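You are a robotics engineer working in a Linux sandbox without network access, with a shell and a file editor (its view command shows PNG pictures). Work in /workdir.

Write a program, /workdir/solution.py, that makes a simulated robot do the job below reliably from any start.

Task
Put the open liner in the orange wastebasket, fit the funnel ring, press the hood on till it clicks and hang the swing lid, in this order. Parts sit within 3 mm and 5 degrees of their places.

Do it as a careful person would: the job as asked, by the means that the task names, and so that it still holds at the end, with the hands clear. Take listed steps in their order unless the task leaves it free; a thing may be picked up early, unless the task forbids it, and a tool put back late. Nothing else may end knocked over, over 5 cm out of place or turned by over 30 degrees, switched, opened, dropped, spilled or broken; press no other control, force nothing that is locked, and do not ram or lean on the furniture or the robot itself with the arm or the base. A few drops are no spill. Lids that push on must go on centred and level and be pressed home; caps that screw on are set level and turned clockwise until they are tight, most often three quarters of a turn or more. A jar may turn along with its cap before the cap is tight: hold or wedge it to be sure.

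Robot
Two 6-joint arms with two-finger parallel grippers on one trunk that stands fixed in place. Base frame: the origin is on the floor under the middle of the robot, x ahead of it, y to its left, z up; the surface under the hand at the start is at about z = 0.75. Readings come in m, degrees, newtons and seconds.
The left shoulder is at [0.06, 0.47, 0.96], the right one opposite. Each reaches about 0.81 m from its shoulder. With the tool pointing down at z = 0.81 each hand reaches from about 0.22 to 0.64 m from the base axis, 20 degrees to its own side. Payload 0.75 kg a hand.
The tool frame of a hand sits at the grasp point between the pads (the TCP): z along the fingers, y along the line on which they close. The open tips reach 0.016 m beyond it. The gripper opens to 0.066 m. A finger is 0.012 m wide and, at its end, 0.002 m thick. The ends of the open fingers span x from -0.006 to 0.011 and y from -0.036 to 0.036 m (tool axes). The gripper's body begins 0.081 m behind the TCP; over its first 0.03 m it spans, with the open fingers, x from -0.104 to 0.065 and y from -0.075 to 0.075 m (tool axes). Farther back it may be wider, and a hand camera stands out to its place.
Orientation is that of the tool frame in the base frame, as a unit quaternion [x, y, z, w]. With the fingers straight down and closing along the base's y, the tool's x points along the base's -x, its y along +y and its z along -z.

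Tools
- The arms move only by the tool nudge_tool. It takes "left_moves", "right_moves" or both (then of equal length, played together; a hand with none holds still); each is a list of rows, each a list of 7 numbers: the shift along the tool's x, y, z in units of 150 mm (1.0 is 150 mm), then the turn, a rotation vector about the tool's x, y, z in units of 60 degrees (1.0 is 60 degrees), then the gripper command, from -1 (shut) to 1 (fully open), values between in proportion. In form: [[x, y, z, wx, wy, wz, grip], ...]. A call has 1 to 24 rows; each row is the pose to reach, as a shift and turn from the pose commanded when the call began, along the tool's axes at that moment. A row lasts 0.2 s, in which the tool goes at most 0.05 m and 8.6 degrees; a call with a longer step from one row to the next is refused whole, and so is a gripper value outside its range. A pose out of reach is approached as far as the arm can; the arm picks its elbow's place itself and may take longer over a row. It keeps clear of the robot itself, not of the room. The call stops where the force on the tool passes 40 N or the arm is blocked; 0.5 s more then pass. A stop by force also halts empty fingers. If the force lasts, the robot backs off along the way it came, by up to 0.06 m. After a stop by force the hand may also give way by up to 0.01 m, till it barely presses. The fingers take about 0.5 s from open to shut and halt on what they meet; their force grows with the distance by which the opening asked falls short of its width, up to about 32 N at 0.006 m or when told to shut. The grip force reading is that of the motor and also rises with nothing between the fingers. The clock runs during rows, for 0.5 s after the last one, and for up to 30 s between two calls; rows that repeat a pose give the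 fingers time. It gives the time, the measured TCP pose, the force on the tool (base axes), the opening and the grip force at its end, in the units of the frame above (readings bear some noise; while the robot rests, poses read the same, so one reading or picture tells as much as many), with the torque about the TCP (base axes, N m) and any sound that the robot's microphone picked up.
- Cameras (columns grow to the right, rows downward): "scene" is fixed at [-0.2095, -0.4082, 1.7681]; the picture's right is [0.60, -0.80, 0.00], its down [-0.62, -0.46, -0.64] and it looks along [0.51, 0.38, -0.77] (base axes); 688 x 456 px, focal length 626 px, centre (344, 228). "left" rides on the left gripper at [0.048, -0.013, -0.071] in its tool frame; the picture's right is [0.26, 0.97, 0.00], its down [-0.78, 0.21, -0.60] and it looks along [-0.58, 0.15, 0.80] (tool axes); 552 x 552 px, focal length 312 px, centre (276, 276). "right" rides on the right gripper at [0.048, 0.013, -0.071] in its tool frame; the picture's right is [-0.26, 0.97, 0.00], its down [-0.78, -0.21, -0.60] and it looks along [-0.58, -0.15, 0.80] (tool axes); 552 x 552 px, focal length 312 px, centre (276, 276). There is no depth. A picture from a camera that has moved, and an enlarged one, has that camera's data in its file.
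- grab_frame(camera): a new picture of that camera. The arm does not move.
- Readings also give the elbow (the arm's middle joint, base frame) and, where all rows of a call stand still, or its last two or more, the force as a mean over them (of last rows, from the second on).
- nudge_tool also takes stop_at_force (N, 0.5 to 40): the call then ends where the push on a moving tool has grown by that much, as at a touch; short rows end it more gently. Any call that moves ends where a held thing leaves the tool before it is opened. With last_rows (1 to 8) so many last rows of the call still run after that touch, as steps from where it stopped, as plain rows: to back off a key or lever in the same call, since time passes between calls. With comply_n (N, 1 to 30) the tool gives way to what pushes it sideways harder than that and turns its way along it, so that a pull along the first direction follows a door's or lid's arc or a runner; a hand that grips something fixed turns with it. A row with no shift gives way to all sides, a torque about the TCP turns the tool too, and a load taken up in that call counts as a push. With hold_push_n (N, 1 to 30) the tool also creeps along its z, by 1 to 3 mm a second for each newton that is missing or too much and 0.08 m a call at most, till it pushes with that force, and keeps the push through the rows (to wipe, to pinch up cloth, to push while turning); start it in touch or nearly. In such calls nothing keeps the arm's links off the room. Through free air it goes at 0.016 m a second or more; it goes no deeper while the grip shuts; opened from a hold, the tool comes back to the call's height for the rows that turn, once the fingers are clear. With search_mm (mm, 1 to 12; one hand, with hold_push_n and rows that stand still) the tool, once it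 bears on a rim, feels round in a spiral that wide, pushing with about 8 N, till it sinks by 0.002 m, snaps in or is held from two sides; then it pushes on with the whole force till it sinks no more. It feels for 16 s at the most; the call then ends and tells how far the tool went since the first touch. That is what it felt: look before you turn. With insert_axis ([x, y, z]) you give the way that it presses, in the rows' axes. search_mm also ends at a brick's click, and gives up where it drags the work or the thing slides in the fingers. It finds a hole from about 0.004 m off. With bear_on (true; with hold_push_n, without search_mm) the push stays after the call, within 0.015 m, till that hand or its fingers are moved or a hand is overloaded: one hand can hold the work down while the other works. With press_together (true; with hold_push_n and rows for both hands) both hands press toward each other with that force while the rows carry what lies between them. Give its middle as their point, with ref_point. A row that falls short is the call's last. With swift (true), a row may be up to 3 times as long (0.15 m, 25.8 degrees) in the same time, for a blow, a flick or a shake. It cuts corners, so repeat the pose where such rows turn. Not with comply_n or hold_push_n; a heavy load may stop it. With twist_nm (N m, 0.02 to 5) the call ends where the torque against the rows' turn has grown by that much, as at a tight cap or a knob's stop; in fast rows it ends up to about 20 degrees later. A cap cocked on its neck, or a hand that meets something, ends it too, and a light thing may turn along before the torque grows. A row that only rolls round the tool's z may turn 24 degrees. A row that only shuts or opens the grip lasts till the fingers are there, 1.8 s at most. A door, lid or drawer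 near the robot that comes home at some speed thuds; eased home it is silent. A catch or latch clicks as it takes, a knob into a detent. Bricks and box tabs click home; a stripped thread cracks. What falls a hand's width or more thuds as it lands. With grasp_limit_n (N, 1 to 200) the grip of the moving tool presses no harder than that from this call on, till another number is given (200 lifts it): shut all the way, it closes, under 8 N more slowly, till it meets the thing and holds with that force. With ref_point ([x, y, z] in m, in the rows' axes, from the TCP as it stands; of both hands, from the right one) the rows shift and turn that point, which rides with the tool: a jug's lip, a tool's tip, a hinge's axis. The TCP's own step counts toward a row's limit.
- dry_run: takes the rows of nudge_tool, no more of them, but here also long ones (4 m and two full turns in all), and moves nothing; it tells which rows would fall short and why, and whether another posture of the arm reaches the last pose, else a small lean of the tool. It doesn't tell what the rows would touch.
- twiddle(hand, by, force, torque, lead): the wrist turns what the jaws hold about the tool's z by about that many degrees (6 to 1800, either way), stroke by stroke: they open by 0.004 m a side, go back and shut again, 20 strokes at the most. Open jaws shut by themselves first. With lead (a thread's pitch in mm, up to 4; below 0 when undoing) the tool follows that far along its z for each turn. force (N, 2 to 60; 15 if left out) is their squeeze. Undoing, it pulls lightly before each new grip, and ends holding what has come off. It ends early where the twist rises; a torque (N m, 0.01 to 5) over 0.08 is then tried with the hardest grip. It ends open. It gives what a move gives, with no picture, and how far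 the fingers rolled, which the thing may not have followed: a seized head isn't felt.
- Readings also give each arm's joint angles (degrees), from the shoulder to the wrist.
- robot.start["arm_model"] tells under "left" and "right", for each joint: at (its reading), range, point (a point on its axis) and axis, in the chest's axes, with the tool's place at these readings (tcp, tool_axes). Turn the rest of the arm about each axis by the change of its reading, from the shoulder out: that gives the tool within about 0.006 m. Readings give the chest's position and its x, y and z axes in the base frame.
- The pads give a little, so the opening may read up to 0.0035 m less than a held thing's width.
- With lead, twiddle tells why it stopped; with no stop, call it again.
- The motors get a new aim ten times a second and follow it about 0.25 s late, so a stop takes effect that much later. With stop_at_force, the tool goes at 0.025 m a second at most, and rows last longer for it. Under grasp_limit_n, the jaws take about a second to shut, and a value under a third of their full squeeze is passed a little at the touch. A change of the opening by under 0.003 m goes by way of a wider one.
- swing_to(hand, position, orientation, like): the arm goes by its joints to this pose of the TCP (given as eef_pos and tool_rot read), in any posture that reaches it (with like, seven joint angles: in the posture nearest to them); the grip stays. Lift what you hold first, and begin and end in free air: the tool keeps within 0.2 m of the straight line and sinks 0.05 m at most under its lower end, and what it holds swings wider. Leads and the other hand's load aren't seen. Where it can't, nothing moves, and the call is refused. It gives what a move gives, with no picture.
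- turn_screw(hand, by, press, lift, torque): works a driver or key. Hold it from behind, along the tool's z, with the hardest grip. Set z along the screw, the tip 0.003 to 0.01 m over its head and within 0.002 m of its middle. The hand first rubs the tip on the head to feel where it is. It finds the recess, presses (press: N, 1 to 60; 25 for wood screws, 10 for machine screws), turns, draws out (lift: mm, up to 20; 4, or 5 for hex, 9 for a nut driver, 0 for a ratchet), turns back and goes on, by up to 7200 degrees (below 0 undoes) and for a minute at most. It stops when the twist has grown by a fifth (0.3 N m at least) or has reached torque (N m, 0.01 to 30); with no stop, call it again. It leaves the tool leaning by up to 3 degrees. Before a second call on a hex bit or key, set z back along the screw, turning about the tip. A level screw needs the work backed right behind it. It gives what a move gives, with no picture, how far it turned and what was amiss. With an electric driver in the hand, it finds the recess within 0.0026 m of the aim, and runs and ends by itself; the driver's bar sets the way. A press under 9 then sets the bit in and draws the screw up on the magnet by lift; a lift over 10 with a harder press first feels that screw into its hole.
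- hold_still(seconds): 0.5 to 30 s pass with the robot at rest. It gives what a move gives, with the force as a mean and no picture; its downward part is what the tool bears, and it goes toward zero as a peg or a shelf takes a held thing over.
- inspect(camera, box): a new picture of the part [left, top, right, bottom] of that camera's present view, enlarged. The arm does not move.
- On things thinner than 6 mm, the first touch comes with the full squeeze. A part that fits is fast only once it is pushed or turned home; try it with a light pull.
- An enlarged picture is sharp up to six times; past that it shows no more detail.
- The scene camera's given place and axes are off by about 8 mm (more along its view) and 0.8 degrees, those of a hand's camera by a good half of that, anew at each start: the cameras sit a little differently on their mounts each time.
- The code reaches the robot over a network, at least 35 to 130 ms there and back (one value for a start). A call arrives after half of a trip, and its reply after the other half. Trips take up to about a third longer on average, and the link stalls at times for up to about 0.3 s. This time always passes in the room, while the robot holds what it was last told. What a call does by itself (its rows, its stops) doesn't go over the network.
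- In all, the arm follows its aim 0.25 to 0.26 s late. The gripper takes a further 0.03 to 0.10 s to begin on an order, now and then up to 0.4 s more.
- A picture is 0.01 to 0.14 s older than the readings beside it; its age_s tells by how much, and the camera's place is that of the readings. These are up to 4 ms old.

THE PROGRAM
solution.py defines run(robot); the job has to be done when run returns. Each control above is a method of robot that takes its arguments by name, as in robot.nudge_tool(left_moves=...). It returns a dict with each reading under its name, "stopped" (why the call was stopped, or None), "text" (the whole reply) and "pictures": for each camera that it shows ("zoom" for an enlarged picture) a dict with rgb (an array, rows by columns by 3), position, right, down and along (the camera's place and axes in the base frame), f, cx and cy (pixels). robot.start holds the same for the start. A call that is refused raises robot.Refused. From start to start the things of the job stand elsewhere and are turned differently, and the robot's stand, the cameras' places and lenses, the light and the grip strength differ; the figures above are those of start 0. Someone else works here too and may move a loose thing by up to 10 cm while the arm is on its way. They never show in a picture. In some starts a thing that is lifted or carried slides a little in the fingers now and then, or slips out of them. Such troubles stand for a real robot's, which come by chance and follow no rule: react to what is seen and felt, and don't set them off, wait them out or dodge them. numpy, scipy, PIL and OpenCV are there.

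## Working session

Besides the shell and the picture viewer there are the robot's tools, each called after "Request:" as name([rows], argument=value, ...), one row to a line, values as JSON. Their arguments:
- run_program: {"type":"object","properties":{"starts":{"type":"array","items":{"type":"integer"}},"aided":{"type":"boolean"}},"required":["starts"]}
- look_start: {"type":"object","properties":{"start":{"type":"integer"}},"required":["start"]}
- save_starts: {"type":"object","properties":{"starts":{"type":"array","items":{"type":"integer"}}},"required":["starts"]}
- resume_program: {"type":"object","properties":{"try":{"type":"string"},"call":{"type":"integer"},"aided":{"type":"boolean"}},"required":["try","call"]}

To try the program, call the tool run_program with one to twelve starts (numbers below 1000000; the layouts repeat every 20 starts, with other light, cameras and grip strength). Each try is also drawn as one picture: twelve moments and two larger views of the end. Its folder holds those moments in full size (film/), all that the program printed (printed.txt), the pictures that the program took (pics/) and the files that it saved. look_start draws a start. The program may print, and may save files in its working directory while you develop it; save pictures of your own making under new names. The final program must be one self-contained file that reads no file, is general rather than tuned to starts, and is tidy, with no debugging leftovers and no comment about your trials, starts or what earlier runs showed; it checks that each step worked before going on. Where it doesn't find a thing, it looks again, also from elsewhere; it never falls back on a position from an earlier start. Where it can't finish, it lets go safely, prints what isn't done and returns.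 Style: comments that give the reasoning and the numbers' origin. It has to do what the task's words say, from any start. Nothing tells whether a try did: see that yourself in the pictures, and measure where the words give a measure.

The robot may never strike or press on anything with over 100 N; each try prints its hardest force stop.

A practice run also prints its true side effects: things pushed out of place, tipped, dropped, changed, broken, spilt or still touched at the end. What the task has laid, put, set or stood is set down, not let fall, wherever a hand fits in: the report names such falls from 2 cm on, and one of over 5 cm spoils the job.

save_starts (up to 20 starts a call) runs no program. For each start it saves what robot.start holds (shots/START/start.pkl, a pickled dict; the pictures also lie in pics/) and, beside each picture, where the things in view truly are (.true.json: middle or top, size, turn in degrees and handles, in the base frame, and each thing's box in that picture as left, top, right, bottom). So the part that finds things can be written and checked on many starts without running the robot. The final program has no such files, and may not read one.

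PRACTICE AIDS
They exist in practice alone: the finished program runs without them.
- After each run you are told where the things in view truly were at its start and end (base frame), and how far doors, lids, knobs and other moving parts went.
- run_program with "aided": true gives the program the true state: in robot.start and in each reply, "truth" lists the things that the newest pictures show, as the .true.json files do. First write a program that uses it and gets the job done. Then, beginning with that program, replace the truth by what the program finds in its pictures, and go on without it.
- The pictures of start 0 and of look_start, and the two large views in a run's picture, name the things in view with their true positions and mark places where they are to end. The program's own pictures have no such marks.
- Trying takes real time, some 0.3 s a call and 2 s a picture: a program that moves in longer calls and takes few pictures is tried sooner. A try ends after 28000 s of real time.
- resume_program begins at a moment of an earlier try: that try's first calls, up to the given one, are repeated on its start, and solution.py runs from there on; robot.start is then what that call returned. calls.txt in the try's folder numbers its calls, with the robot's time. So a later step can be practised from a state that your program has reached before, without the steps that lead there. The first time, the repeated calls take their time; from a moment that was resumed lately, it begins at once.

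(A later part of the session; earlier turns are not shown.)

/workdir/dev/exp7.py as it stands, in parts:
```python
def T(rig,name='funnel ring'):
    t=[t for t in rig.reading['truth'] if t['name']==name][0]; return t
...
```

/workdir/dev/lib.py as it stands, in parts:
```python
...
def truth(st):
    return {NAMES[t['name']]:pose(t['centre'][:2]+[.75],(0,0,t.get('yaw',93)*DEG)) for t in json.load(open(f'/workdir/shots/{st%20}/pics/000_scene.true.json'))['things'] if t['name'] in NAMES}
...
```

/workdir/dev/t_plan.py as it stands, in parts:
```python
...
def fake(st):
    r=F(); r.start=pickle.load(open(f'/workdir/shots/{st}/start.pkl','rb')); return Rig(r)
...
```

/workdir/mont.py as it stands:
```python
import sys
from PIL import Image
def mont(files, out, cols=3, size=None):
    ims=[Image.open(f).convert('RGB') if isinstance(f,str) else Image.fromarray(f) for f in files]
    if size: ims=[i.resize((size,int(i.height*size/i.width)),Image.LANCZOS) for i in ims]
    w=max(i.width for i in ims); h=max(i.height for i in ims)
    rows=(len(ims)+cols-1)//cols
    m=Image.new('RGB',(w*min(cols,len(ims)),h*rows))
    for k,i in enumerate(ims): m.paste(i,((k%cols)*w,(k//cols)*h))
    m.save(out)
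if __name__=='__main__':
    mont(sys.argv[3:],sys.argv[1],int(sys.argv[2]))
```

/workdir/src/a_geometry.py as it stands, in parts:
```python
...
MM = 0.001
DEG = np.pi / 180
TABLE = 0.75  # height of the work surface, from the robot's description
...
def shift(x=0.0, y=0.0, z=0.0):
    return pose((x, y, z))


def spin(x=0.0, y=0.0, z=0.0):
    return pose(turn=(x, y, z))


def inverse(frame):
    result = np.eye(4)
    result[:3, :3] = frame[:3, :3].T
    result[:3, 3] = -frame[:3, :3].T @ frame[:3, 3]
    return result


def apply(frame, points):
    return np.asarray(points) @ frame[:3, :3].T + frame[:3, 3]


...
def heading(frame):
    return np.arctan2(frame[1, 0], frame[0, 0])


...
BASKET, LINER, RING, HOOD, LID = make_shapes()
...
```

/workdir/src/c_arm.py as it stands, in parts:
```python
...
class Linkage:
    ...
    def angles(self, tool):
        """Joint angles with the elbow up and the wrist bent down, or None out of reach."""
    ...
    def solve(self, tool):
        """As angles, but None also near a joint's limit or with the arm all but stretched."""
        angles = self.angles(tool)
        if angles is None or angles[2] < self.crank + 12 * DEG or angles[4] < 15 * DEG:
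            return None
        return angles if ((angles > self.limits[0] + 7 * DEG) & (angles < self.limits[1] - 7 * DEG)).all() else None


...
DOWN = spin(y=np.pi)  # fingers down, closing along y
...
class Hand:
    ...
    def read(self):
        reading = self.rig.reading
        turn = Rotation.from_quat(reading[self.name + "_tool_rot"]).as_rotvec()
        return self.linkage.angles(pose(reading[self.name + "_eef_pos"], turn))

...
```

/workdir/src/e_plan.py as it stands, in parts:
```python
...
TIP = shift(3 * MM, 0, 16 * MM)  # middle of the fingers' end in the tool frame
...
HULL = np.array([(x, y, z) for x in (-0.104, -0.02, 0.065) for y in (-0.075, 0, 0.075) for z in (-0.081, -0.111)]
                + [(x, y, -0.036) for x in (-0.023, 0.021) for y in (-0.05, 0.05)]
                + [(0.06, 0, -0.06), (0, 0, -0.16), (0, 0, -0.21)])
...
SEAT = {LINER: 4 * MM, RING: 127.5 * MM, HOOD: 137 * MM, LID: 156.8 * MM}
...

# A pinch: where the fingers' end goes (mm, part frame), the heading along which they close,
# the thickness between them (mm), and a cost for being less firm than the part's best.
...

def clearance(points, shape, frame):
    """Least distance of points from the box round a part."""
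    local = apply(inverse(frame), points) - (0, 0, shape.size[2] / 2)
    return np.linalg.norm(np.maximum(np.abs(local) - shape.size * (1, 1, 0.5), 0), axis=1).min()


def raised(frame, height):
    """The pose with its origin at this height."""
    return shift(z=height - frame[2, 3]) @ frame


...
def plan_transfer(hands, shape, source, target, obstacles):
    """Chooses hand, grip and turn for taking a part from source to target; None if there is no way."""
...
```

```bash
cd /workdir; cat src/f_job.py; cat dev/exp_base.py dev/lib.py dev/exp7.py
```

```text
# ---------------------------------------------------------------- the job

ORDER = (LINER, RING, HOOD, LID)
# Height over its seat at which a part is lined up: a few mm above where it could first catch.
HOVER = {RING: 12 * MM, HOOD: 21 * MM, LID: 21 * MM}
ROUGHLY = (5 * MM,) * 3 + (3 * DEG,) * 3
ON_TOOL = (0.3 * MM,) * 3 + (0.1 * DEG,) * 3  # a camera in the frame of its own hand
WIDE_SEARCH = (14, 11, 8, 6, 4, 3, 2.5)


class Job:
    def __init__(self, robot):
        self.rig = Rig(robot)
        self.stack = BASKET  # the basket with all that is fitted to it, as one shape
        self.fitted = {}  # shape -> pose in the basket's frame
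        self.plan = None  # of the part that is in a hand
        self.in_hand = None  # that part's pose in the tool frame

    # ------------------------------------------------------------ finding

    def survey(self):
        """Finds the basket and all parts, from enough places to calibrate both arms as well."""
        rig, missing = self.rig, []
        for hand, shapes in ((rig.left, [BASKET, LINER, LID]), (rig.right, [BASKET, RING, HOOD])):
            missing += rig.search(hand, shapes, looks=3)
        for shape in missing:
            if shape.name not in rig.spot_of:
                self.find(shape)

    def find(self, shape):
        """Searches the whole table with one hand, then the other."""
        rig = self.rig
        side = rig.place(shape)[1, 3] if shape.name in rig.spot_of else 0
        for hand in sorted(rig.hands, key=lambda hand: -hand.side * side):
            if not rig.search(hand, [shape]):
                return
        raise Trouble(f"the {shape.name} is not to be seen")

    def seat(self, shape, basket):
        """Where the part belongs. The lid goes by the hood, since it hangs in that."""
        base = self.fitted[HOOD] @ shift(z=-SEAT[HOOD]) if shape is LID else np.eye(4)
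        return basket @ base @ shift(z=SEAT[shape])

    # ------------------------------------------------------------ fetching

    def post_observer(self, plan):
        """Sends the free hand to where its camera sees the part go in, and looks at the basket."""
        rig, hand, shape = self.rig, plan.hand, plan.shape
        observer, basket = rig.other(hand), rig.place(BASKET)
        hover = raised(plan.goal, TRAVEL[shape]) if shape is LINER else shift(z=HOVER[shape]) @ plan.goal
        way = carry_path(plan.source, plan.goal, plan.turn, TRAVEL[shape])[6:] + [plan.goal]
        busy = np.concatenate([np.r_[arm_points(hand, hand.linkage.angles(frame @ plan.grip)),
                                     apply(frame, shape.points[::20])] for frame in way])
        # The liner is tall and its slant shows best from the side; the rest is seen from above.
        distances, elevations = ((0.36, 0.42), (25, 35)) if shape is LINER else ((0.27, 0.32), (35, 45, 55))
        view = plan_view(observer, [Body(hover, FIXED, shape), Body(basket, FIXED, self.stack)],
                         apply(basket, (0, 0, 0.16)), distances, elevations, busy,
                         [apply(hover @ plan.grip, gripper_surface(0.005))], (hover @ plan.grip @ hand.mount)[:3, 3])
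        if view is None:
            raise Trouble("there is no place from which to watch the basket")
        observer.opening = FULL_OPENING
        observer.visit(view)
        if rig.relocate(observer, self.stack) is None or np.abs(offset(basket, rig.place(BASKET))[:2]).max() > 0.02:
            raise Trouble("the basket is not where it was")

    def pick(self, plan):
        """Grips the part, looking again on the way down and just before the fingers close."""
        rig, hand, shape = self.rig, plan.hand, plan.shape
        hand.opening = min(FULL_OPENING, (plan.pinch.thickness + 30) * MM)
        hand.visit(raised(plan.source, TRAVEL[shape]) @ plan.grip)
        clear = shape.size[2] - plan.pinch.point[2] * MM + 0.012  # the fingers' end is over the part's top
        hand.glide(shift(z=0.11) @ plan.source @ plan.grip)
        source = rig.relocate(hand, shape)
        if source is None or np.abs(offset(plan.source, same_way(source, plan.source))[:2]).max() > 0.02:
            raise Trouble(f"the {shape.name} is not where it was")
        source = same_way(source, plan.source)
        hand.glide(shift(z=clear) @ source @ plan.grip)
        source = self.confirm(hand, shape, source)
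        approach = hand.approach(source @ plan.grip, (0, 0, 0.01))
        approach[0][[0, 3, 4, 5]] *= 0.4  # little sideways travel with the part between the fingers
        hand.land(source @ plan.grip, approach, 1.2 * MM, 3)
        source = self.confirm(hand, shape, source)
        print("  landed", fmt(offset(source, hand.tool() @ inverse(plan.grip))))  #D
        hand.grip(0)
        print("  width", hand.width(), rig.reading[hand.name + "_grasp_force"])  #D
        self.plan, self.in_hand = plan._replace(source=source), inverse(plan.grip)
        self.check_grip()
        hand.glide(raised(source, TRAVEL[shape]) @ plan.grip)
        self.check_grip()

    def confirm(self, hand, shape, frame):
        """Checks in a new picture that a part still lies at frame; returns the pose refined."""
        picture, part = self.rig.picture(hand), Body(frame, (2 * MM,) * 3 + (0.7 * DEG,) * 3, shape)
        picture.camera.doubt = np.array(ON_TOOL)
        fit([picture], [part], (9, 6, 4, 3))
        support, count = picture.support(part)
        print("  confirm %.2f/%d" % (support, count), fmt(offset(frame, part.pose)))  #D
        if count > 25 and support < 0.55:
            raise Trouble(f"the {shape.name} has been moved")
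        return part.pose

    def check_grip(self):
        """The pads give, so the opening reads a little under the part's thickness."""
        thickness, width = self.plan.pinch.thickness * MM, self.plan.hand.width()
        if not max(0.5 * MM, thickness - 5 * MM) < width < thickness + 4 * MM:
            raise Trouble(f"the {self.plan.shape.name} is not in the fingers")

    def carry(self, goal):
        plan = self.plan
        turn = plan.turn + (heading(goal) - heading(plan.source) - plan.turn + np.pi) % (2 * np.pi) - np.pi
        way = carry_path(plan.source, goal, turn, TRAVEL[plan.shape])
        plan.hand.move([plan.hand.angles_for(frame @ plan.grip) for frame in way], 0.6)
        self.check_grip()

    # ------------------------------------------------------------ fitting

    def measure(self, hand, shape, starts, basket):
        """Fits a part (from the best of several first guesses) and the basket to both hands' pictures.

        Both poses come back as the given hand sees them, so that its readings' error cancels.
        """
        rig = self.rig
        rig.rest()
        middle = None if starts[0][2, 3] > 0.94 and shape is LINER else apply(basket, (0, 0, 0.14))
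        pictures = watching, holding = rig.picture(rig.other(hand), middle), rig.picture(hand)
        holding.camera.doubt = np.array(ON_TOOL)
        cameras, best = [picture.camera.pose for picture in pictures], None
        for start in starts:
            watching.camera.pose, holding.camera.pose = cameras
            bodies = part, stack = Body(start, ROUGHLY, shape), Body(basket, ROUGHLY, self.stack)
            fit(pictures, bodies, WIDE_SEARCH)
            support = min(watching.support(body, bodies)[0] for body in bodies)
            print("  support", [["%.2f/%d" % p.support(b, bodies) for b in bodies] for p in pictures], "cam", fmt(offset(cameras[0], watching.camera.pose)))  #D
            if best is None or support > best[0]:
                best = support, part.pose, stack.pose
            if support > 0.75:
                break
        if best[0] < 0.55:
            raise Trouble(f"the {shape.name} and the basket do not show as they should")
        return best[1:]

    def measure_held(self, basket):
        """As measure, for the part in the hand, which may have swung or slid about the pinch."""
        plan, tool = self.plan, self.plan.hand.tool()
        pinch = apply(tool, (0, 0, 0.008))
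        if plan.shape is LINER:
            axis = np.cross((0, 0, 1), (tool @ self.in_hand)[:3, 3] - pinch)
            turns = [unit(axis) * angle * DEG for angle in (21, 13, 29, 5, 37)]
        else:
            turns = [tool[:3, 1] * angle * DEG for angle in (0, -7, 7, -14, 14)]
        return self.measure(plan.hand, plan.shape, [about(pinch, turn) @ tool @ self.in_hand for turn in turns], basket)

    def feed_liner(self):
        """Held by one wall, the liner hangs askew and is too wide for the basket. So its foot goes
        in first; then the basket's wall rights it, as the hand moves over to that wall."""
        plan, hand = self.plan, self.plan.hand
        hanging, basket = self.measure_held(self.rig.place(BASKET))
        goal = same_way(self.seat(LINER, basket), plan.goal)
        print("  hanging", fmt(offset(goal, hanging)))  #D
        heel = apply(hanging, LINER.points[LINER.points[:, 2] < MM])[:, 2].max()
        over = shift(*(goal - hanging)[:3, 3] * (1, 1, 0)) @ hand.tool()
        entered = shift(z=basket[2, 3] + BASKET.size[2] - 0.018 - heel) @ over
        # The pinch stays 5 mm inward: that leaves room for the outer finger, and the wall springs back.
        home = shift(*unit((goal - goal @ plan.grip @ TIP)[:3, 3] * (1, 1, 0)) * 5 * MM) @ goal @ plan.grip
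        hand.glide(over)
        hand.glide(entered, 0.3)
        hand.glide(raised(home, entered[2, 3] - 0.012), 0.2)
        hand.glide(shift(z=0.03) @ home, 0.3)
        approach = hand.approach(home, (0, 0, 0.01))
        approach[0][[0, 3, 4, 5]] *= 0.4
        hand.land(home, approach, 2 * MM, 2)
        print("  landed", fmt(offset(home @ inverse(plan.grip), hand.tool() @ inverse(plan.grip))))  #D
        return goal, basket

    def fit_part(self):
        """Lines the held part up over its seat by the pictures, lowers it, and checks that it went in."""
        plan, hand, shape = self.plan, self.plan.hand, self.plan.shape
        basket = self.rig.place(BASKET)
        hover = shift(z=HOVER[shape]) @ plan.goal @ plan.grip
        approach = hand.approach(hover, (0, 0, 0.01))
        hand.land(shift(z=8 * MM) @ hover, approach, 1, 1)
        for attempt in range(10):
            held, basket = self.measure_held(basket)
            self.in_hand = inverse(hand.tool()) @ held
            goal = same_way(self.seat(shape, basket), held)
            miss = offset(goal, held)
            print("  in hand", fmt(offset(inverse(plan.grip), self.in_hand)), " miss", fmt(miss))  #D
            if miss[2] < 3 * MM:
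                return goal, basket
            if np.abs(miss[:2]).max() < 0.5 * MM and abs(miss[5]) < 0.4 * DEG and miss[2] > HOVER[shape] - 4 * MM:
                self.lower(hand, -goal[:3, 2] * (miss[2] + 1 * MM))
                print("  lowered", fmt(offset(goal, hand.tool() @ self.in_hand)), self.rig.reading[hand.name + "_contact_force"])  #D
            else:
                hand.land(goal @ shift(z=HOVER[shape]) @ inverse(self.in_hand), approach, 0.5 * MM, 4)
                print("  landed", fmt(offset(goal, hand.tool() @ self.in_hand)))  #D
            self.check_grip()
        raise Trouble(f"the {shape.name} does not go in")

    @staticmethod
    def lower(hand, way):
        """Goes straight on from a landing, with the joints' lag kept as it is."""
        start, lag = hand.tool(), hand.aim - hand.read()
        rows = int(np.linalg.norm(way) / (2 * MM)) + 1
        hand.play([hand.angles_for(shift(*way * share) @ start) + lag for share in np.linspace(0, 1, rows + 1)[1:]])

    def release(self, frame):
        """Opens the fingers by no more than there is room for, and lifts them clear."""
        plan, hand = self.plan, self.plan.hand
        hand.grip(max(hand.width(), plan.pinch.thickness * MM) + 0.01)
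        self.plan = None
        hand.glide(shift(z=0.04) @ hand.tool(), 0.25)
        hand.glide(raised(frame, TRAVEL[plan.shape]) @ plan.grip)
        hand.grip(FULL_OPENING)

    def inspect(self, hand, shape, goal, basket):
        """Measures how the part sits; returns its offset from its seat."""
        frame, basket = self.measure(hand, shape, [goal], basket)
        miss = offset(same_way(self.seat(shape, basket), frame), frame)
        print("  sits", fmt(miss))  #D
        self.rig.rest(); tru(self.rig.reading, shape)  #D
        return miss, inverse(basket) @ frame, basket

    def add_to_stack(self, shape, frame):
        self.fitted[shape] = frame
        top = BASKET if shape is LINER else shape
        self.stack = Shape(BASKET.name, top.colour, np.r_[self.stack.triangles, apply(frame, shape.triangles)],
                           BASKET.painted if shape is LINER else apply(frame, shape.painted))

    def mount(self, shape):
        rig = self.rig
        obstacles = [(other, rig.place(other)) for other in (self.stack, *ORDER)
                     if other is not shape and other not in self.fitted]
        plan = plan_transfer(rig.hands, shape, rig.place(shape), self.seat(shape, rig.place(BASKET)), obstacles)
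        if plan is None:
            raise Trouble(f"neither hand can take the {shape.name} to the basket")
        print("==", shape.name, plan.hand.name, plan.pinch, "lean %.0f turn %.0f" % (np.arccos(-plan.grip[2, 2].clip(-1, 1)) / DEG, plan.turn / DEG), rig.reading["time_s"])  #D
        self.post_observer(plan)
        self.pick(plan)
        self.carry(plan.goal)
        goal, basket = self.feed_liner() if shape is LINER else self.fit_part()
        if shape is HOOD:
            for k in range(6):
                self.lower(plan.hand, np.array((0, 0, -4 * MM)))
                print("  push", rig.reading[plan.hand.name + "_contact_force"], rig.reading.get("heard"), fmt(offset(goal, plan.hand.tool() @ self.in_hand))); tru(rig.reading, HOOD)  #D
                if rig.reading.get("heard"):
                    break
            plan.hand.play([plan.hand.read()] * 2)
        self.release(goal)
        miss, frame, basket = self.inspect(plan.hand, shape, goal, basket)
        self.add_to_stack(shape, frame)
        plan.hand.park()


def run(robot):
    job = Job(robot)
    job.survey()
    for shape in ORDER:
        for attempt in range(3):
            try:
                job.mount(shape)
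                break
            except Trouble as trouble:
                print("TROUBLE", trouble)
                if job.plan:
                    return
                for hand in job.rig.hands:
                    hand.glide(shift(z=0.04) @ hand.tool()) if hand.tool()[2, 3] < 0.95 else None
                    hand.park()
                job.find(shape)

import pickle as _pk, time
class Log:
    """Development wrapper: records every call."""
    def __init__(s, robot):
        s._r = robot; s.start = robot.start; s.Refused = robot.Refused; s.log = [('start', {}, robot.start)]
    def __getattr__(s, name):
        def call(**kw):
            r = getattr(s._r, name)(**kw); s.log.append((name, kw, r))
            if r.get('heard') or r.get('stopped'): print('  !!', len(s.log)-1, name, r.get('heard'), r.get('stopped'))
            return r
        return call
    def save(s): _pk.dump(s.log, open('log.pkl', 'wb'))
def toolT(s,h): return pose(s[h+'_eef_pos'],Rotation.from_quat(s[h+'_tool_rot']).as_rotvec())
_run = run
def run(robot):
    np.set_printoptions(suppress=True, linewidth=200)
    robot = Log(robot)
    try: main(robot)
    finally: robot.save(); print('cpu', round(time.process_time()))
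def fmt(v): return '[%s | %s]'%(' '.join('%.1f'%x for x in v[:3]/MM),' '.join('%.1f'%x for x in v[3:]/DEG))
def show(name,T): print(name, (T[:3,3]/MM).round(1), (Rotation.from_matrix(T[:3,:3]).as_euler('xyz')/DEG).round(1))
TN={'liner':'open liner','funnel ring':'funnel ring','hood':'basket hood','swing lid':'swing lid'}
def tru(r,shape):
    T={t['name']:t for t in r.get('truth',[])}; t=T.get(TN[shape.name]); b=T.get('orange wastebasket')
    if t and b:
        d=spin(z=-b['yaw']*DEG)[:3,:3]@(np.array(t['centre'])-b['centre'])/MM
        print('   TRUE',shape.name,d.round(1),'yaw',(t['yaw']-b['yaw']+90)%180-90 if 'yaw' in t else '','tilt',t.get('tilt',''),b['tilt'],t.get('top_z',''),'basket',b['centre'],b['yaw'])
import glob,sys,pickle,json
sys.path.insert(0,'/workdir')
exec(compile(''.join(open(f).read() for f in sorted(glob.glob('/workdir/src/[a-z]_*.py'))),'core','exec'))
from mont import mont
def fmt(v): return '[%s | %s]'%(' '.join('%.1f'%x for x in v[:3]/MM),' '.join('%.1f'%x for x in v[3:]/DEG))
NAMES={'funnel ring':RING,'swing lid':LID,'basket hood':HOOD,'orange wastebasket':BASKET,'open liner':LINER}
def truth(st):
    return {NAMES[t['name']]:pose(t['centre'][:2]+[.75],(0,0,t.get('yaw',93)*DEG)) for t in json.load(open(f'/workdir/shots/{st%20}/pics/000_scene.true.json'))['things'] if t['name'] in NAMES}
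def toolT(s,h): return pose(s[h+'_eef_pos'],Rotation.from_quat(s[h+'_tool_rot']).as_rotvec())
def draw(pic,parts,z=1,gamma=.75,screens=False):
    im=np.uint8(255*(pic.rgb/255)**gamma)
    if screens:
        for s in pic.screens:
            cv2.drawContours(im,cv2.findContours(pic.paint(s),cv2.RETR_LIST,cv2.CHAIN_APPROX_NONE)[0],-1,(255,0,255),1)
    if z!=1: im=cv2.resize(im,None,fx=z,fy=z,interpolation=cv2.INTER_CUBIC if z>1 else cv2.INTER_AREA)
    for b in parts:
        P,n,f,w,c=pic.edges(b,parts,3)
        U=pic.pixels(apply(inverse(pic.camera.pose)@b.pose,P))
        for u,ww,m in zip(U,w,dot(U-f,n)):
            u=np.round((u+.5)*z-.5).astype(int); im[u[1]:u[1]+1+(z>1),u[0]:u[0]+1+(z>1)]=(0,255,0) if ww>0 and abs(m)<1.3 else (0,160,255)
    return im
np.set_printoptions(suppress=True,linewidth=200)
def show(name,T): print(name,(T[:3,3]/MM).round(1),(Rotation.from_matrix(T[:3,:3]).as_euler('xyz')/DEG).round(1))
class Replay:
    """Shots of a logged run; .at(k) makes the rig see shot k."""
    def __init__(s,run):
        s.log=pickle.load(open(glob.glob(f'/workdir/runs/{run}*/log.pkl')[0],'rb')); s.start=s.log[0][2]; s.shots=[]; rd=s.start
        for i,(n,kw,r) in enumerate(s.log):
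            if n in('grab_frame','inspect'): s.shots.append((i,kw['camera'],r,rd))
            elif 'left_eef_pos' in r: rd=r
        s.rig=Rig(s)
    def at(s,k,zoom=False):
        i,c,s.r,s.rig.reading=s.shots[k]
        if c=='scene': return None,None
        h=s.rig.hands[HANDS.index(c)]
        return h,s.rig.picture(h,around=apply(h.tool(),(0,0,.2)) if 'zoom' in s.r['pictures'] else None)
    def grab_frame(s,**k): return s.r
    inspect=grab_frame
def T(rig,name='funnel ring'):
    t=[t for t in rig.reading['truth'] if t['name']==name][0]; return t
def main(robot):
    rig = Rig(robot); hand=rig.right; obs=rig.left
    x=T(rig)['centre'][0] if any(t['name']=='funnel ring' for t in robot.start['truth']) else 0
    rig.search(hand,[RING,HOOD],looks=2)
    x=rig.place(RING)[0,3]
    sets={0.328:[(0,5,0),(0,5,16),(16,6,0)],0.381:[(25,7,0),(35,9,0),(45,14,0)],0.372:[(16,6,24),(30,8,24),(8,5,0)],0.405:[(22,6,10),(40,12,20),(55,10,0)]}
    var=sets[min(sets,key=lambda k:abs(k-x))]
    src=rig.place(RING)
    for phi,depth,psi in var:
        best=None
        for q,(h,half) in enumerate([(58.1,0),(70.6,90),(58.1,180),(70.6,270)]):
          for flip in (0,np.pi):
           for sg in (1,-1):
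            grip=spin(z=half*DEG)@shift(0,h*MM,23.75*MM)@spin(x=-phi*DEG)@spin(z=flip)@DOWN@spin(y=sg*psi*DEG)@shift(z=depth*MM)@inverse(TIP)
            a=hand.linkage.solve(src@grip)
            if a is None or hand.linkage.solve(shift(z=.15)@src@grip) is None: continue
            hull=apply(src@grip,HULL); room=min(hull[:,2].min()-TABLE,clearance(hull,HOOD,rig.place(HOOD)))
            c=-min(room,.03)*100+max(0,hull[:,1].max()-src[1,3]-.08)*30+abs(a[3])*.3+abs(a[5])*.05+max(0,hull[:,0].max()-src[0,3]-.08)*30
            if best is None or c<best[0]: best=(c,grip,h)
        grip=best[1]; print('== phi,depth,psi',phi,depth,psi,best[2],round(best[0],1))
        hand.opening=.035
        hand.go(shift(z=.11)@src@grip)
        p=rig.relocate(hand,RING); src=same_way(p,src) if p is not None else src
        hand.glide(src@grip@shift(z=-.025))
        job=Job.__new__(Job); job.rig=rig
        src=job.confirm(hand,RING,src)
        ap=hand.approach(src@grip,-.01*(src@grip)[:3,2]); ap[0][[0,3,4,5]]*=.4
        hand.land(src@grip,ap,1.0*MM,3); src=job.confirm(hand,RING,src)
        print(' landed',fmt(offset(src,hand.tool()@inverse(grip))))
        hand.grip(0); t0=T(rig); z0=hand.tool()[2,3]
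        def rep(tag):
            t=T(rig); print(' ',tag,'w %.1f'%(hand.width()/MM),'tool dz %.1f'%((hand.tool()[2,3]-z0)/MM),'ring dz %.0f'%((t['centre'][2]-t0['centre'][2])/MM),'tilt',t['tilt'],'yaw',t['yaw']-t0['yaw'])
        rep('shut')
        start=hand.tool()
        for dz in (.012,.02): hand.glide(shift(z=dz)@start,.04); rep('creep')
        hand.glide(shift(z=.1)@start); rep('up')
        rig.rest(6); rep('6s')
        a=hand.aim; b=hand.angles_for(shift(z=.13)@start)
        hand.play([b,a,b,a,b,a,a]); rep('shake')
        rig.picture(hand)
        hand.glide(shift(z=.015)@start); hand.glide(shift(z=-.002)@start,.1); hand.grip(.035); hand.glide(start@shift(z=-.03)); hand.glide(shift(z=.11)@start)
```

```bash
cd /workdir; ls runs; ls runs/013*; ls v | tail -30; cat start0/pics/000_scene.true.json 2>/dev/null | head -c 2500; cat mont.py
```

```text
002_start7
003_start14
003_start16
004_start0
004_start1
004_start4
004_start9
005_start0
005_start9
006_start1
006_start11
007_start1
007_start12
008_start0
008_start2
009_start0
009_start2
010_start0
011_start0
012_start0
012_start16
013_start0
013_start16
013_start2
013_start4
runs/013_start0:
calls.txt
film
film.png
log.pkl
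pics
printed.txt
solution.py

runs/013_start16:
calls.txt
film
film.png
log.pkl
pics
printed.txt
solution.py

runs/013_start2:
calls.txt
film
film.png
log.pkl
pics
printed.txt
solution.py

runs/013_start4:
calls.txt
film
film.png
log.pkl
pics
printed.txt
solution.py
a.png
b.png
err.pkl
fit_basket.png
fit_hood.png
fit_lid.png
fit_liner.png
fit_ring.png
m.png
sc0.png
sc1.png
sc2.png
sc3.png
import sys
from PIL import Image
def mont(files, out, cols=3, size=None):
    ims=[Image.open(f).convert('RGB') if isinstance(f,str) else Image.fromarray(f) for f in files]
    if size: ims=[i.resize((size,int(i.height*size/i.width)),Image.LANCZOS) for i in ims]
    w=max(i.width for i in ims); h=max(i.height for i in ims)
    rows=(len(ims)+cols-1)//cols
    m=Image.new('RGB',(w*min(cols,len(ims)),h*rows))
    for k,i in enumerate(ims): m.paste(i,((k%cols)*w,(k//cols)*h))
    m.save(out)
if __name__=='__main__':
    mont(sys.argv[3:],sys.argv[1],int(sys.argv[2]))
```

View /workdir/start0/pics/000_scene.png

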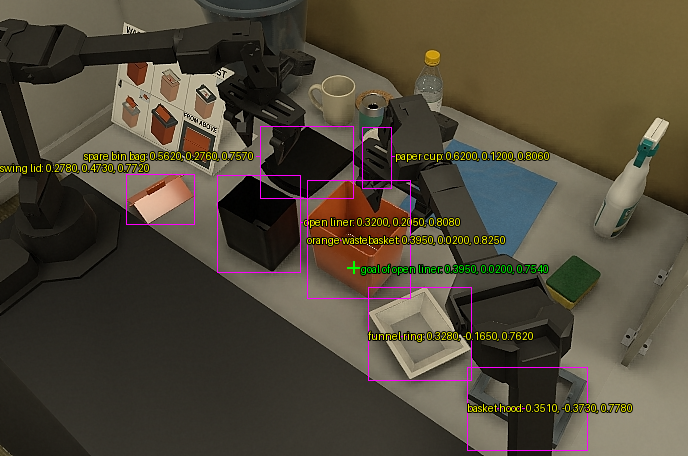

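```bash
cd /workdir; for r in 0 2 4 16; do echo "--- $r"; cat runs/013_start$r/printed.txt | grep -v seen | head -50; ls runs/013_start$r/pics | grep png | tr '\n' ' '; done
```

```text
--- 0
== phi,depth,psi 0 5 0 70.6 -2.0
  confirm 0.08/238 [1.8 -0.0 -0.8 | -0.1 0.3 0.1]
cpu 5
Traceback (most recent call last):
  File "solution.py", line 1227, in run
    try: main(robot)
         ~~~~^^^^^^^
  File "solution.py", line 1264, in main
    src=job.confirm(hand,RING,src)
  File "solution.py", line 1038, in confirm
    raise Trouble(f"the {shape.name} has been moved")
<run_path>.Trouble: the funnel ring has been moved
000_left.png 000_right.png 000_scene.png 005_right.png 008_right.png 013_right.png 015_right.png --- 2
== phi,depth,psi 22 6 10 58.1 -0.3
  confirm 0.96/313 [-1.3 0.3 1.6 | 0.4 -0.2 0.0]
  confirm 0.94/270 [-0.3 0.4 0.5 | 0.2 -0.0 0.1]
 landed [-0.0 -0.9 -0.5 | -0.1 0.1 0.1]
  shut w 8.5 tool dz 0.0 ring dz 0 tilt 0 yaw 0.0
  creep w 8.2 tool dz 6.6 ring dz 3 tilt 4 yaw 0.0
  creep w 7.8 tool dz 15.0 ring dz 11 tilt 5 yaw 0.0
  up w 7.8 tool dz 92.3 ring dz 89 tilt 5 yaw 0.0
  6s w 7.8 tool dz 94.1 ring dz 90 tilt 5 yaw 0.0
  shake w 7.8 tool dz 103.0 ring dz 99 tilt 6 yaw 0.0
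== phi,depth,psi 40 12 20 58.1 0.6
  confirm 0.93/334 [-1.3 -1.9 1.1 | 0.1 0.0 -0.3]
  confirm 0.95/290 [-0.0 0.4 0.6 | 0.2 0.1 0.1]
 landed [-0.5 -0.6 -1.1 | 0.1 -0.3 -0.0]
  shut w 6.8 tool dz 0.0 ring dz 0 tilt 1 yaw 0.0
  creep w 6.1 tool dz 9.9 ring dz 4 tilt 5 yaw -1.0
  creep w 5.8 tool dz 18.6 ring dz 7 tilt 11 yaw -1.0
  up w 5.1 tool dz 94.7 ring dz 78 tilt 17 yaw -1.0
  6s w 5.1 tool dz 96.2 ring dz 79 tilt 18 yaw -1.0
  shake w 5.1 tool dz 104.6 ring dz 88 tilt 18 yaw -1.0
== phi,depth,psi 55 10 0 70.6 0.7
  confirm 0.97/337 [0.4 0.3 1.6 | 0.3 0.3 0.3]
  confirm 0.96/292 [0.2 -0.1 1.0 | -0.0 0.1 0.2]
 landed [-0.1 -0.2 -0.9 | -0.3 -0.1 -0.2]
  shut w 5.1 tool dz 0.0 ring dz 0 tilt 0 yaw 0.0
  creep w 4.8 tool dz 10.1 ring dz 5 tilt 4 yaw 0.0
  creep w 4.8 tool dz 18.2 ring dz 14 tilt 4 yaw 0.0
  up w 4.8 tool dz 97.4 ring dz 94 tilt 4 yaw 1.0
  6s w 4.8 tool dz 97.7 ring dz 95 tilt 4 yaw 1.0
  shake w 4.8 tool dz 104.8 ring dz 102 tilt 4 yaw 0.0
cpu 7
000_left.png 000_right.png 000_scene.png 005_right.png 008_right.png 012_right.png 014_right.png 020_right.png 030_right.png 040_right.png 042_right.png 047_right.png 056_right.png 066_right.png 069_right.png 075_right.png 084_right.png --- 4
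== phi,depth,psi 16 6 24 70.6 -0.7
  confirm 0.20/329 [2.4 3.9 -0.3 | -0.0 -0.4 0.1]
cpu 5
Traceback (most recent call last):
  File "solution.py", line 1227, in run
    try: main(robot)
         ~~~~^^^^^^^
  File "solution.py", line 1264, in main
    src=job.confirm(hand,RING,src)
  File "solution.py", line 1038, in confirm
    raise Trouble(f"the {shape.name} has been moved")
<run_path>.Trouble: the funnel ring has been moved
000_left.png 000_right.png 000_scene.png 005_right.png 008_right.png 012_right.png 014_right.png --- 16
== phi,depth,psi 25 7 0 70.6 -0.5
  confirm 0.95/349 [0.2 0.1 0.4 | 0.0 0.0 0.1]
  confirm 0.96/276 [0.2 -0.1 -0.2 | 0.0 -0.1 0.1]
 landed [-0.9 0.5 0.4 | -0.2 0.1 -0.2]
  shut w 7.9 tool dz 0.0 ring dz 0 tilt 0 yaw 0.0
  creep w 7.9 tool dz 7.1 ring dz 3 tilt 4 yaw 0.0
  creep w 7.7 tool dz 14.5 ring dz 9 tilt 4 yaw 0.0
  up w 4.6 tool dz 92.1 ring dz 47 tilt 44 yaw 1.0
  6s w 4.6 tool dz 94.2 ring dz 49 tilt 45 yaw 1.0
  shake w 4.6 tool dz 105.3 ring dz 60 tilt 45 yaw 3.0
== phi,depth,psi 35 9 0 70.6 -1.6
  confirm 0.55/317 [-0.3 2.4 0.0 | -0.0 0.1 -1.0]
  confirm 0.62/258 [-0.1 0.9 0.1 | 0.2 0.0 -0.2]
 landed [-0.8 0.4 0.2 | -0.2 -0.1 0.0]
  shut w 7.0 tool dz 0.0 ring dz 0 tilt 1 yaw 0.0
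  creep w 6.8 tool dz 9.2 ring dz 4 tilt 5 yaw 0.0
  creep w 6.6 tool dz 17.1 ring dz 7 tilt 9 yaw 0.0
  up w 4.8 tool dz 93.8 ring dz 64 tilt 27 yaw 0.0
  6s w 4.6 tool dz 96.3 ring dz 66 tilt 27 yaw 0.0
  shake w 4.6 tool dz 105.2 ring dz 75 tilt 27 yaw 1.0
== phi,depth,psi 45 14 0 70.6 0.0
  confirm 0.53/349 [-1.5 -3.1 -0.5 | -0.1 0.2 0.7]
cpu 6
Traceback (most recent call last):
  File "solution.py", line 1227, in run
    try: main(robot)
         ~~~~^^^^^^^
  File "solution.py", line 1264, in main
    src=job.confirm(hand,RING,src)
  File "solution.py", line 1038, in confirm
    raise Trouble(f"the {shape.name} has been moved")
<run_path>.Trouble: the funnel ring has been moved
000_left.png 000_right.png 000_scene.png 005_right.png 008_right.png 012_right.png 014_right.png 019_right.png 028_right.png 038_right.png 040_right.png 046_right.png 056_right.png 065_right.png 067_right.png 
```

View /workdir/v/fit_ring.png

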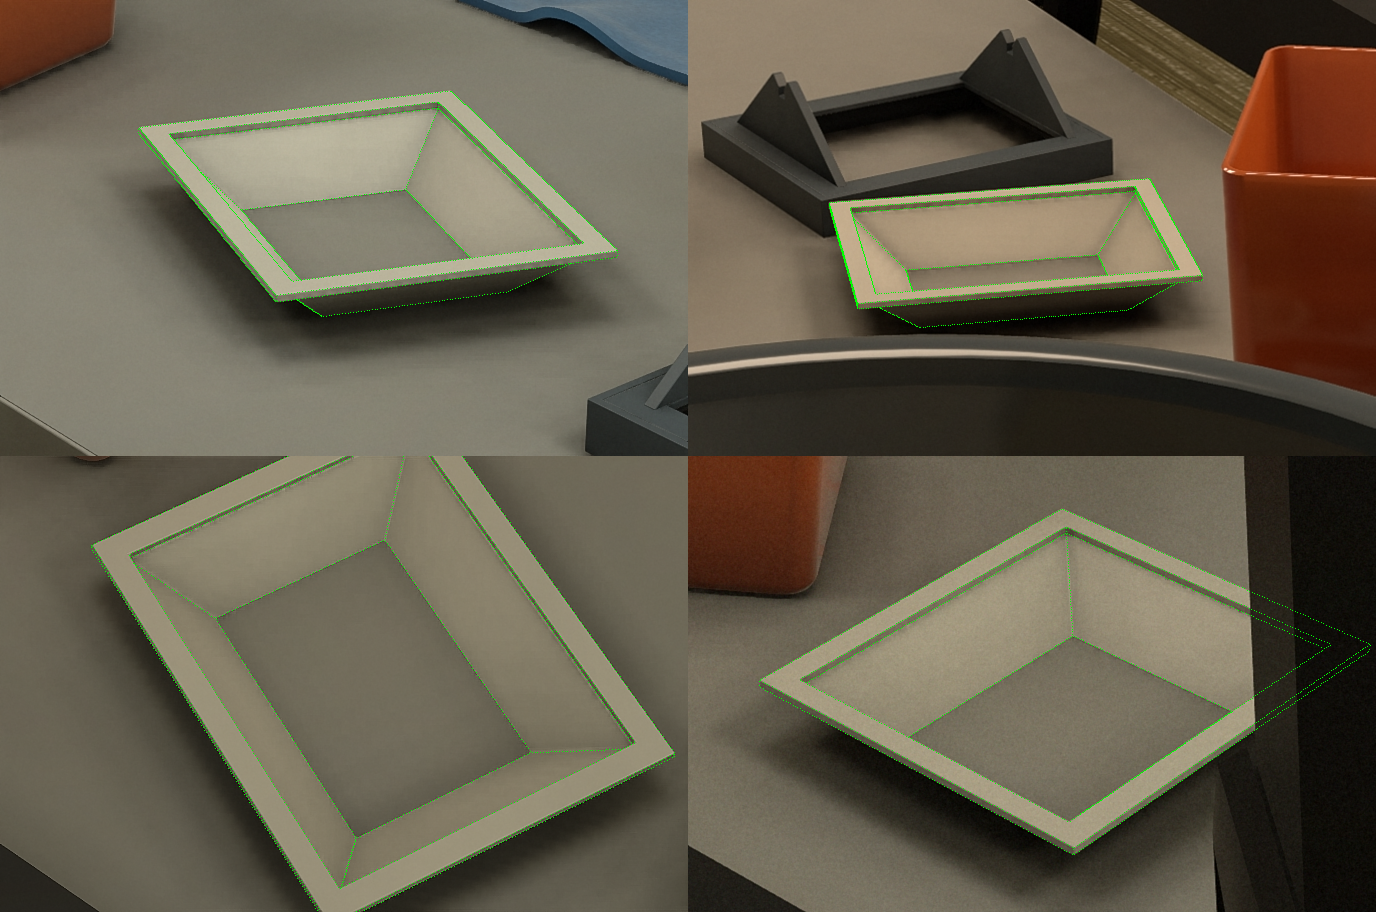

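```bash
cd /workdir; cat dev/t_plan.py; python3 - <<'E'
import re
p='src/e_plan.py'; s=open(p).read()
a=s.index('# A pinch: where'); b=s.index('def clearance')
s=s[:a]+'''# A pinch: where the fingers' end goes (mm, part frame), the heading along which they close, their
# slant from the vertical, the thickness between them (mm), and a cost for being less firm.
# The ring's slope leaves upright fingers only 3 mm of its flange; slanted along the slope, they
# get 10 mm past the flange's middle, and the lower one props the funnel up.
Pinch = collections.namedtuple("Pinch", "point closing slant thickness cost")
PINCHES = {LINER: [Pinch((0, 46.5, 114), 90, 0, 1.5, 0), Pinch((59, 0, 114), 0, 0, 1.5, 1.5)],
           RING: [Pinch((x, 49.9, 18), 90, 55, 7, abs(x) / 15) for x in (-25, 0, 25)]
           + [Pinch((62.4, y, 18), 0, 55, 7, 0.3 + abs(y) / 15) for y in (-20, 0, 20)],
           HOOD: [Pinch((61.7, 0, 30), 0, 0, 4.9, 0), Pinch((0, 58, 11.5), 90, 0, 17, 3)],
           LID: [Pinch((0, 0, 32.5), 90, 0, 5.4, 0), Pinch((0, 0, 33), 0, 0, 43.2, 1.5)]}
# A plan: `grip` is the tool in the part's frame, `turn` the part's turn from source to goal.
Plan = collections.namedtuple("Plan", "hand shape pinch grip source goal turn cost")


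def grips(shape):
    """Pinches, their tool poses in the part's frame and their leans, which keep the pads flat."""
    for pinch, half, flip, lean in itertools.product(
            PINCHES[shape], (0, np.pi), (0, np.pi), np.arange(-56, 57, 8) * DEG):
        wall = spin(z=half) @ shift(*np.multiply(pinch.point, MM)) @ spin(z=(pinch.closing - 90) * DEG)
        yield pinch, wall @ spin(x=-pinch.slant * DEG) @ spin(z=flip) @ DOWN @ spin(y=lean) @ inverse(TIP), abs(lean)


'''+s[b:]
open(p,'w').write(s)
E
cd dev; time python3 t_plan.py 2>&1 | tail -30
```

```text
from lib import *
import time
class F: pass
def fake(st):
    r=F(); r.start=pickle.load(open(f'/workdir/shots/{st}/start.pkl','rb')); return Rig(r)
if __name__=='__main__':
  for st in range(20):
    rig=fake(st); T=truth(st); out=[]; t=time.time()
    for k,sh in enumerate((LINER,RING,HOOD,LID)):
        obst=[(o,T[o]) for o in (BASKET,)+(LINER,RING,HOOD,LID)[k+1:]]
        p=plan_transfer(rig.hands,sh,T[sh],T[BASKET]@shift(z=SEAT[sh]),obst)
        out.append('%-28s'%('NONE' if p is None else '%s p%d l%2.0f t%4.0f c%.1f'%(p.hand.name[0],PINCHES[sh].index(p.pinch),np.arccos(-p.grip[2,2].clip(-1,1))/DEG,p.turn/DEG,p.cost)))
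    print('%2d'%st,*out,'%.1fs'%(time.time()-t))
 0 l p0 l16 t  -3 c1.3          NONE                         r p0 l 0 t-183 c2.6          l p1 l16 t -80 c5.1          0.4s
 1 l p0 l24 t  31 c1.6          NONE                         r p0 l16 t 133 c1.5          l p0 l16 t  39 c4.4          0.4s
 2 l p0 l40 t  -3 c4.0          NONE                         r p0 l 8 t  24 c0.3          l p1 l40 t -82 c9.0          0.4s
 3 l p0 l56 t  66 c16.3         NONE                         r p0 l 8 t  32 c0.4          NONE                         0.3s
 4 l p1 l40 t -95 c8.2          NONE                         r p0 l 0 t  17 c0.1          l p0 l48 t  84 c11.9         0.4s
 5 l p0 l48 t  39 c7.1          NONE                         r p0 l16 t  51 c1.8          l p0 l40 t  34 c7.2          0.3s
 6 l p0 l48 t  18 c6.7          NONE                         r p0 l56 t  35 c10.2         l p0 l48 t  15 c9.2          0.3s
 7 l p0 l40 t  -1 c4.7          NONE                         r p0 l 0 t  72 c0.5          l p0 l40 t   3 c7.4          0.4s
 8 l p0 l24 t -25 c1.9          NONE                         r p0 l16 t  37 c1.4          l p0 l24 t-113 c3.0          0.3s
 9 l p0 l24 t-107 c2.2          NONE                         r p0 l16 t -23 c0.8          l p0 l24 t  59 c5.0          0.4s
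10 l p0 l16 t-124 c3.2          NONE                         r p0 l16 t -17 c0.8          l p0 l16 t  53 c4.4          0.4s
11 l p0 l16 t  11 c0.7          NONE                         r p0 l16 t  13 c0.7          l p0 l 8 t  11 c3.4          0.3s
12 l p1 l40 t -82 c7.7          NONE                         r p0 l 0 t  45 c0.3          l p1 l32 t-148 c7.0          0.4s
13 r p0 l32 t -82 c6.0          NONE                         r p0 l 0 t  32 c0.2          l p1 l40 t   9 c7.1          0.4s
14 l p1 l32 t -81 c5.2          NONE                         r p0 l16 t 100 c2.9          l p0 l40 t  98 c9.1          0.4s
15 r p0 l40 t-107 c7.4          NONE                         r p0 l 0 t -69 c0.5          l p0 l48 t -98 c10.8         0.3s
16 l p0 l 0 t -37 c0.2          NONE                         r p0 l 0 t  50 c0.3          l p0 l 0 t  55 c0.9          0.4s
17 l p1 l32 t -73 c6.0          NONE                         r p1 l32 t  89 c6.3          l p1 l24 t  21 c5.4          0.3s
18 l p0 l48 t  72 c13.9         NONE                         r p0 l16 t -18 c0.8          l p0 l48 t  67 c9.4          0.3s
19 l p0 l32 t -17 c2.7          NONE                         r p0 l 0 t 135 c0.9          l p1 l32 t -34 c4.3          0.4s
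real	0m13.631s
user	0m12.245s
sys	0m1.076s
```

```bash
cd /workdir; sed -i 's/for x in (-0.023, 0.021) for y in (-0.05, 0.05)\]/for x in (-0.023, 0.021) for y in (-0.045, 0.045)]/' src/e_plan.py
cat > dev/t_ring.py <<'E'
from t_plan import *
for st in range(20):
    rig=fake(st); T=truth(st); sh=RING
    obst=[(o,T[o]) for o in (BASKET,HOOD,LID)]
    p=plan_transfer(rig.hands,sh,T[sh],T[BASKET]@shift(z=SEAT[sh]),obst)
    if p is None: print(st,'NONE',(T[RING][:2,3]).round(2),round(heading(T[RING])/DEG),T[BASKET][:2,3].round(2),round(heading(T[BASKET])/DEG)); continue
    a=p.hand.linkage.angles(p.source@p.grip); b=p.hand.linkage.angles(p.goal@p.grip)
    print(st,p.hand.name[0],PINCHES[sh].index(p.pinch),'c%.1f t%4.0f'%(p.cost,p.turn/DEG),(a/DEG).round(),(b/DEG).round(),(p.source@p.grip)[:3,2].round(1),(p.goal@p.grip)[:3,2].round(1))
print((rig.right.linkage.limits/DEG).round())
E
cd dev; python3 t_ring.py
```

```text
0 l 1 c2.9 t  26 [-83.  61.  63.  71.  47. -15.] [-77.  33.  90.  64.  62. -22.] [ 0.7 -0.4 -0.6] [ 0.8 -0.  -0.6]
1 NONE [ 0.39 -0.17] -1 [0.4  0.03] 124
2 r 1 c3.1 t  29 [ 66.  38. 116. -69.  61.  60.] [ 70.  34.  88. -66.  58.  18.] [ 0.7 -0.4 -0.6] [ 0.8  0.  -0.6]
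3 r 4 c3.1 t -19 [  33.   33.  132. -137.   43.   77.] [ 66.  39.  78. -59.  73.  21.] [ 0.8 -0.  -0.6] [ 0.8 -0.3 -0.6]
4 r 4 c3.0 t   0 [ 75.  31. 138. -95.  53.  76.] [ 72.  28.  98. -67.  59.  25.] [ 0.8 -0.  -0.6] [ 0.8 -0.  -0.6]
5 NONE [ 0.53 -0.3 ] -60 [ 0.46 -0.07] 132
6 r 1 c2.8 t  14 [  52.   34.  126. -121.   43.   69.] [ 53.  39.  78. -66.  29.  -7.] [ 0.8  0.1 -0.6] [ 0.8  0.3 -0.6]
7 NONE [ 0.52 -0.34] 138 [ 0.39 -0.1 ] -88
8 NONE [ 0.44 -0.17] 22 [0.42 0.03] -112
9 NONE [ 0.42 -0.16] 89 [0.42 0.02] -14
10 r 5 c6.0 t -11 [  61.   36.  119.  -82.   55. -120.] [  80.   57.   43.  -51.  101. -159.] [ 0.8 -0.3 -0.6] [ 0.7 -0.4 -0.6]
11 NONE [ 0.47 -0.16] 5 [0.4  0.05] 104
12 NONE [ 0.42 -0.3 ] 24 [ 0.34 -0.09] 11
13 NONE [ 0.41 -0.35] -143 [ 0.4 -0.1] -169
14 NONE [ 0.48 -0.24] -111 [0.45 0.01] 12
15 r 4 c3.1 t -12 [  59.   30.  146. -117.   53.   85.] [ 76.  29.  96. -60.  71.  30.] [ 0.8 -0.  -0.6] [ 0.8 -0.2 -0.6]
16 NONE [ 0.38 -0.22] 166 [0.32 0.03] 56
17 NONE [ 0.44 -0.15] -106 [0.5  0.05] 20
18 NONE [ 0.44 -0.25] -113 [ 0.49 -0.04] 165
19 r 4 c13.0 t -65 [  4.  48.  90.  34.  88. 117.] [ 39.   7. 133. 106.  31. 139.] [-0.6  0.5 -0.6] [ 0.2  0.8 -0.6]
[[-175. -104.    2. -175. -105. -175.]
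 [ 175.   70.  178.  175.  126.  175.]]
```

```bash
cd /workdir; cat > dev/t_ring2.py <<'E'
from t_plan import *
import collections
for st in (1,5,7,8,9,11,12,13,14,16,17,18):
    rig=fake(st); T=truth(st); sh=RING; why=collections.Counter(); src=T[sh]; tgt=T[BASKET]@shift(z=SEAT[sh]); ex=None
    obst=[(o,T[o]) for o in (BASKET,HOOD,LID)]
    for hand,(pinch,grip,lean) in itertools.product(rig.hands,grips(sh)):
        pick=src@grip
        if hand.linkage.solve(pick) is None: why['pick']+=1; continue
        if hand.linkage.solve(raised(src,.93)@grip) is None: why['raise']+=1; continue
        if all(hand.linkage.solve(raised(tgt@spin(z=h),.93)@grip) is None for h in (0,np.pi)): why['over']+=1; continue
        hull=apply(pick,HULL)
        if hull[:,2].min()-TABLE<.008: why['table']+=1; continue
        if min(clearance(hull,*o) for o in obst)<.008: why['obst']+=1; continue
        why['path']+=1
    print(st,dict(why))
E
cd dev; python3 t_ring2.py
```

```text
1 {'raise': 14, 'table': 120, 'pick': 488, 'over': 89, 'obst': 5, 'path': 4}
5 {'pick': 549, 'raise': 28, 'over': 30, 'table': 111, 'obst': 2}
7 {'pick': 555, 'raise': 10, 'table': 134, 'path': 4, 'obst': 8, 'over': 9}
8 {'pick': 527, 'table': 108, 'over': 67, 'obst': 3, 'raise': 14, 'path': 1}
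9 {'pick': 514, 'raise': 29, 'over': 89, 'obst': 7, 'table': 78, 'path': 3}
11 {'pick': 556, 'table': 66, 'raise': 22, 'over': 69, 'obst': 4, 'path': 3}
12 {'pick': 506, 'table': 185, 'obst': 12, 'raise': 9, 'over': 8}
13 {'pick': 484, 'raise': 25, 'table': 174, 'obst': 14, 'over': 19, 'path': 4}
14 {'pick': 561, 'table': 75, 'over': 71, 'raise': 7, 'path': 3, 'obst': 3}
16 {'pick': 486, 'over': 73, 'raise': 14, 'table': 144, 'obst': 3}
17 {'pick': 511, 'table': 50, 'raise': 46, 'over': 109, 'path': 3, 'obst': 1}
18 {'pick': 540, 'over': 77, 'table': 96, 'path': 3, 'obst': 3, 'raise': 1}
```

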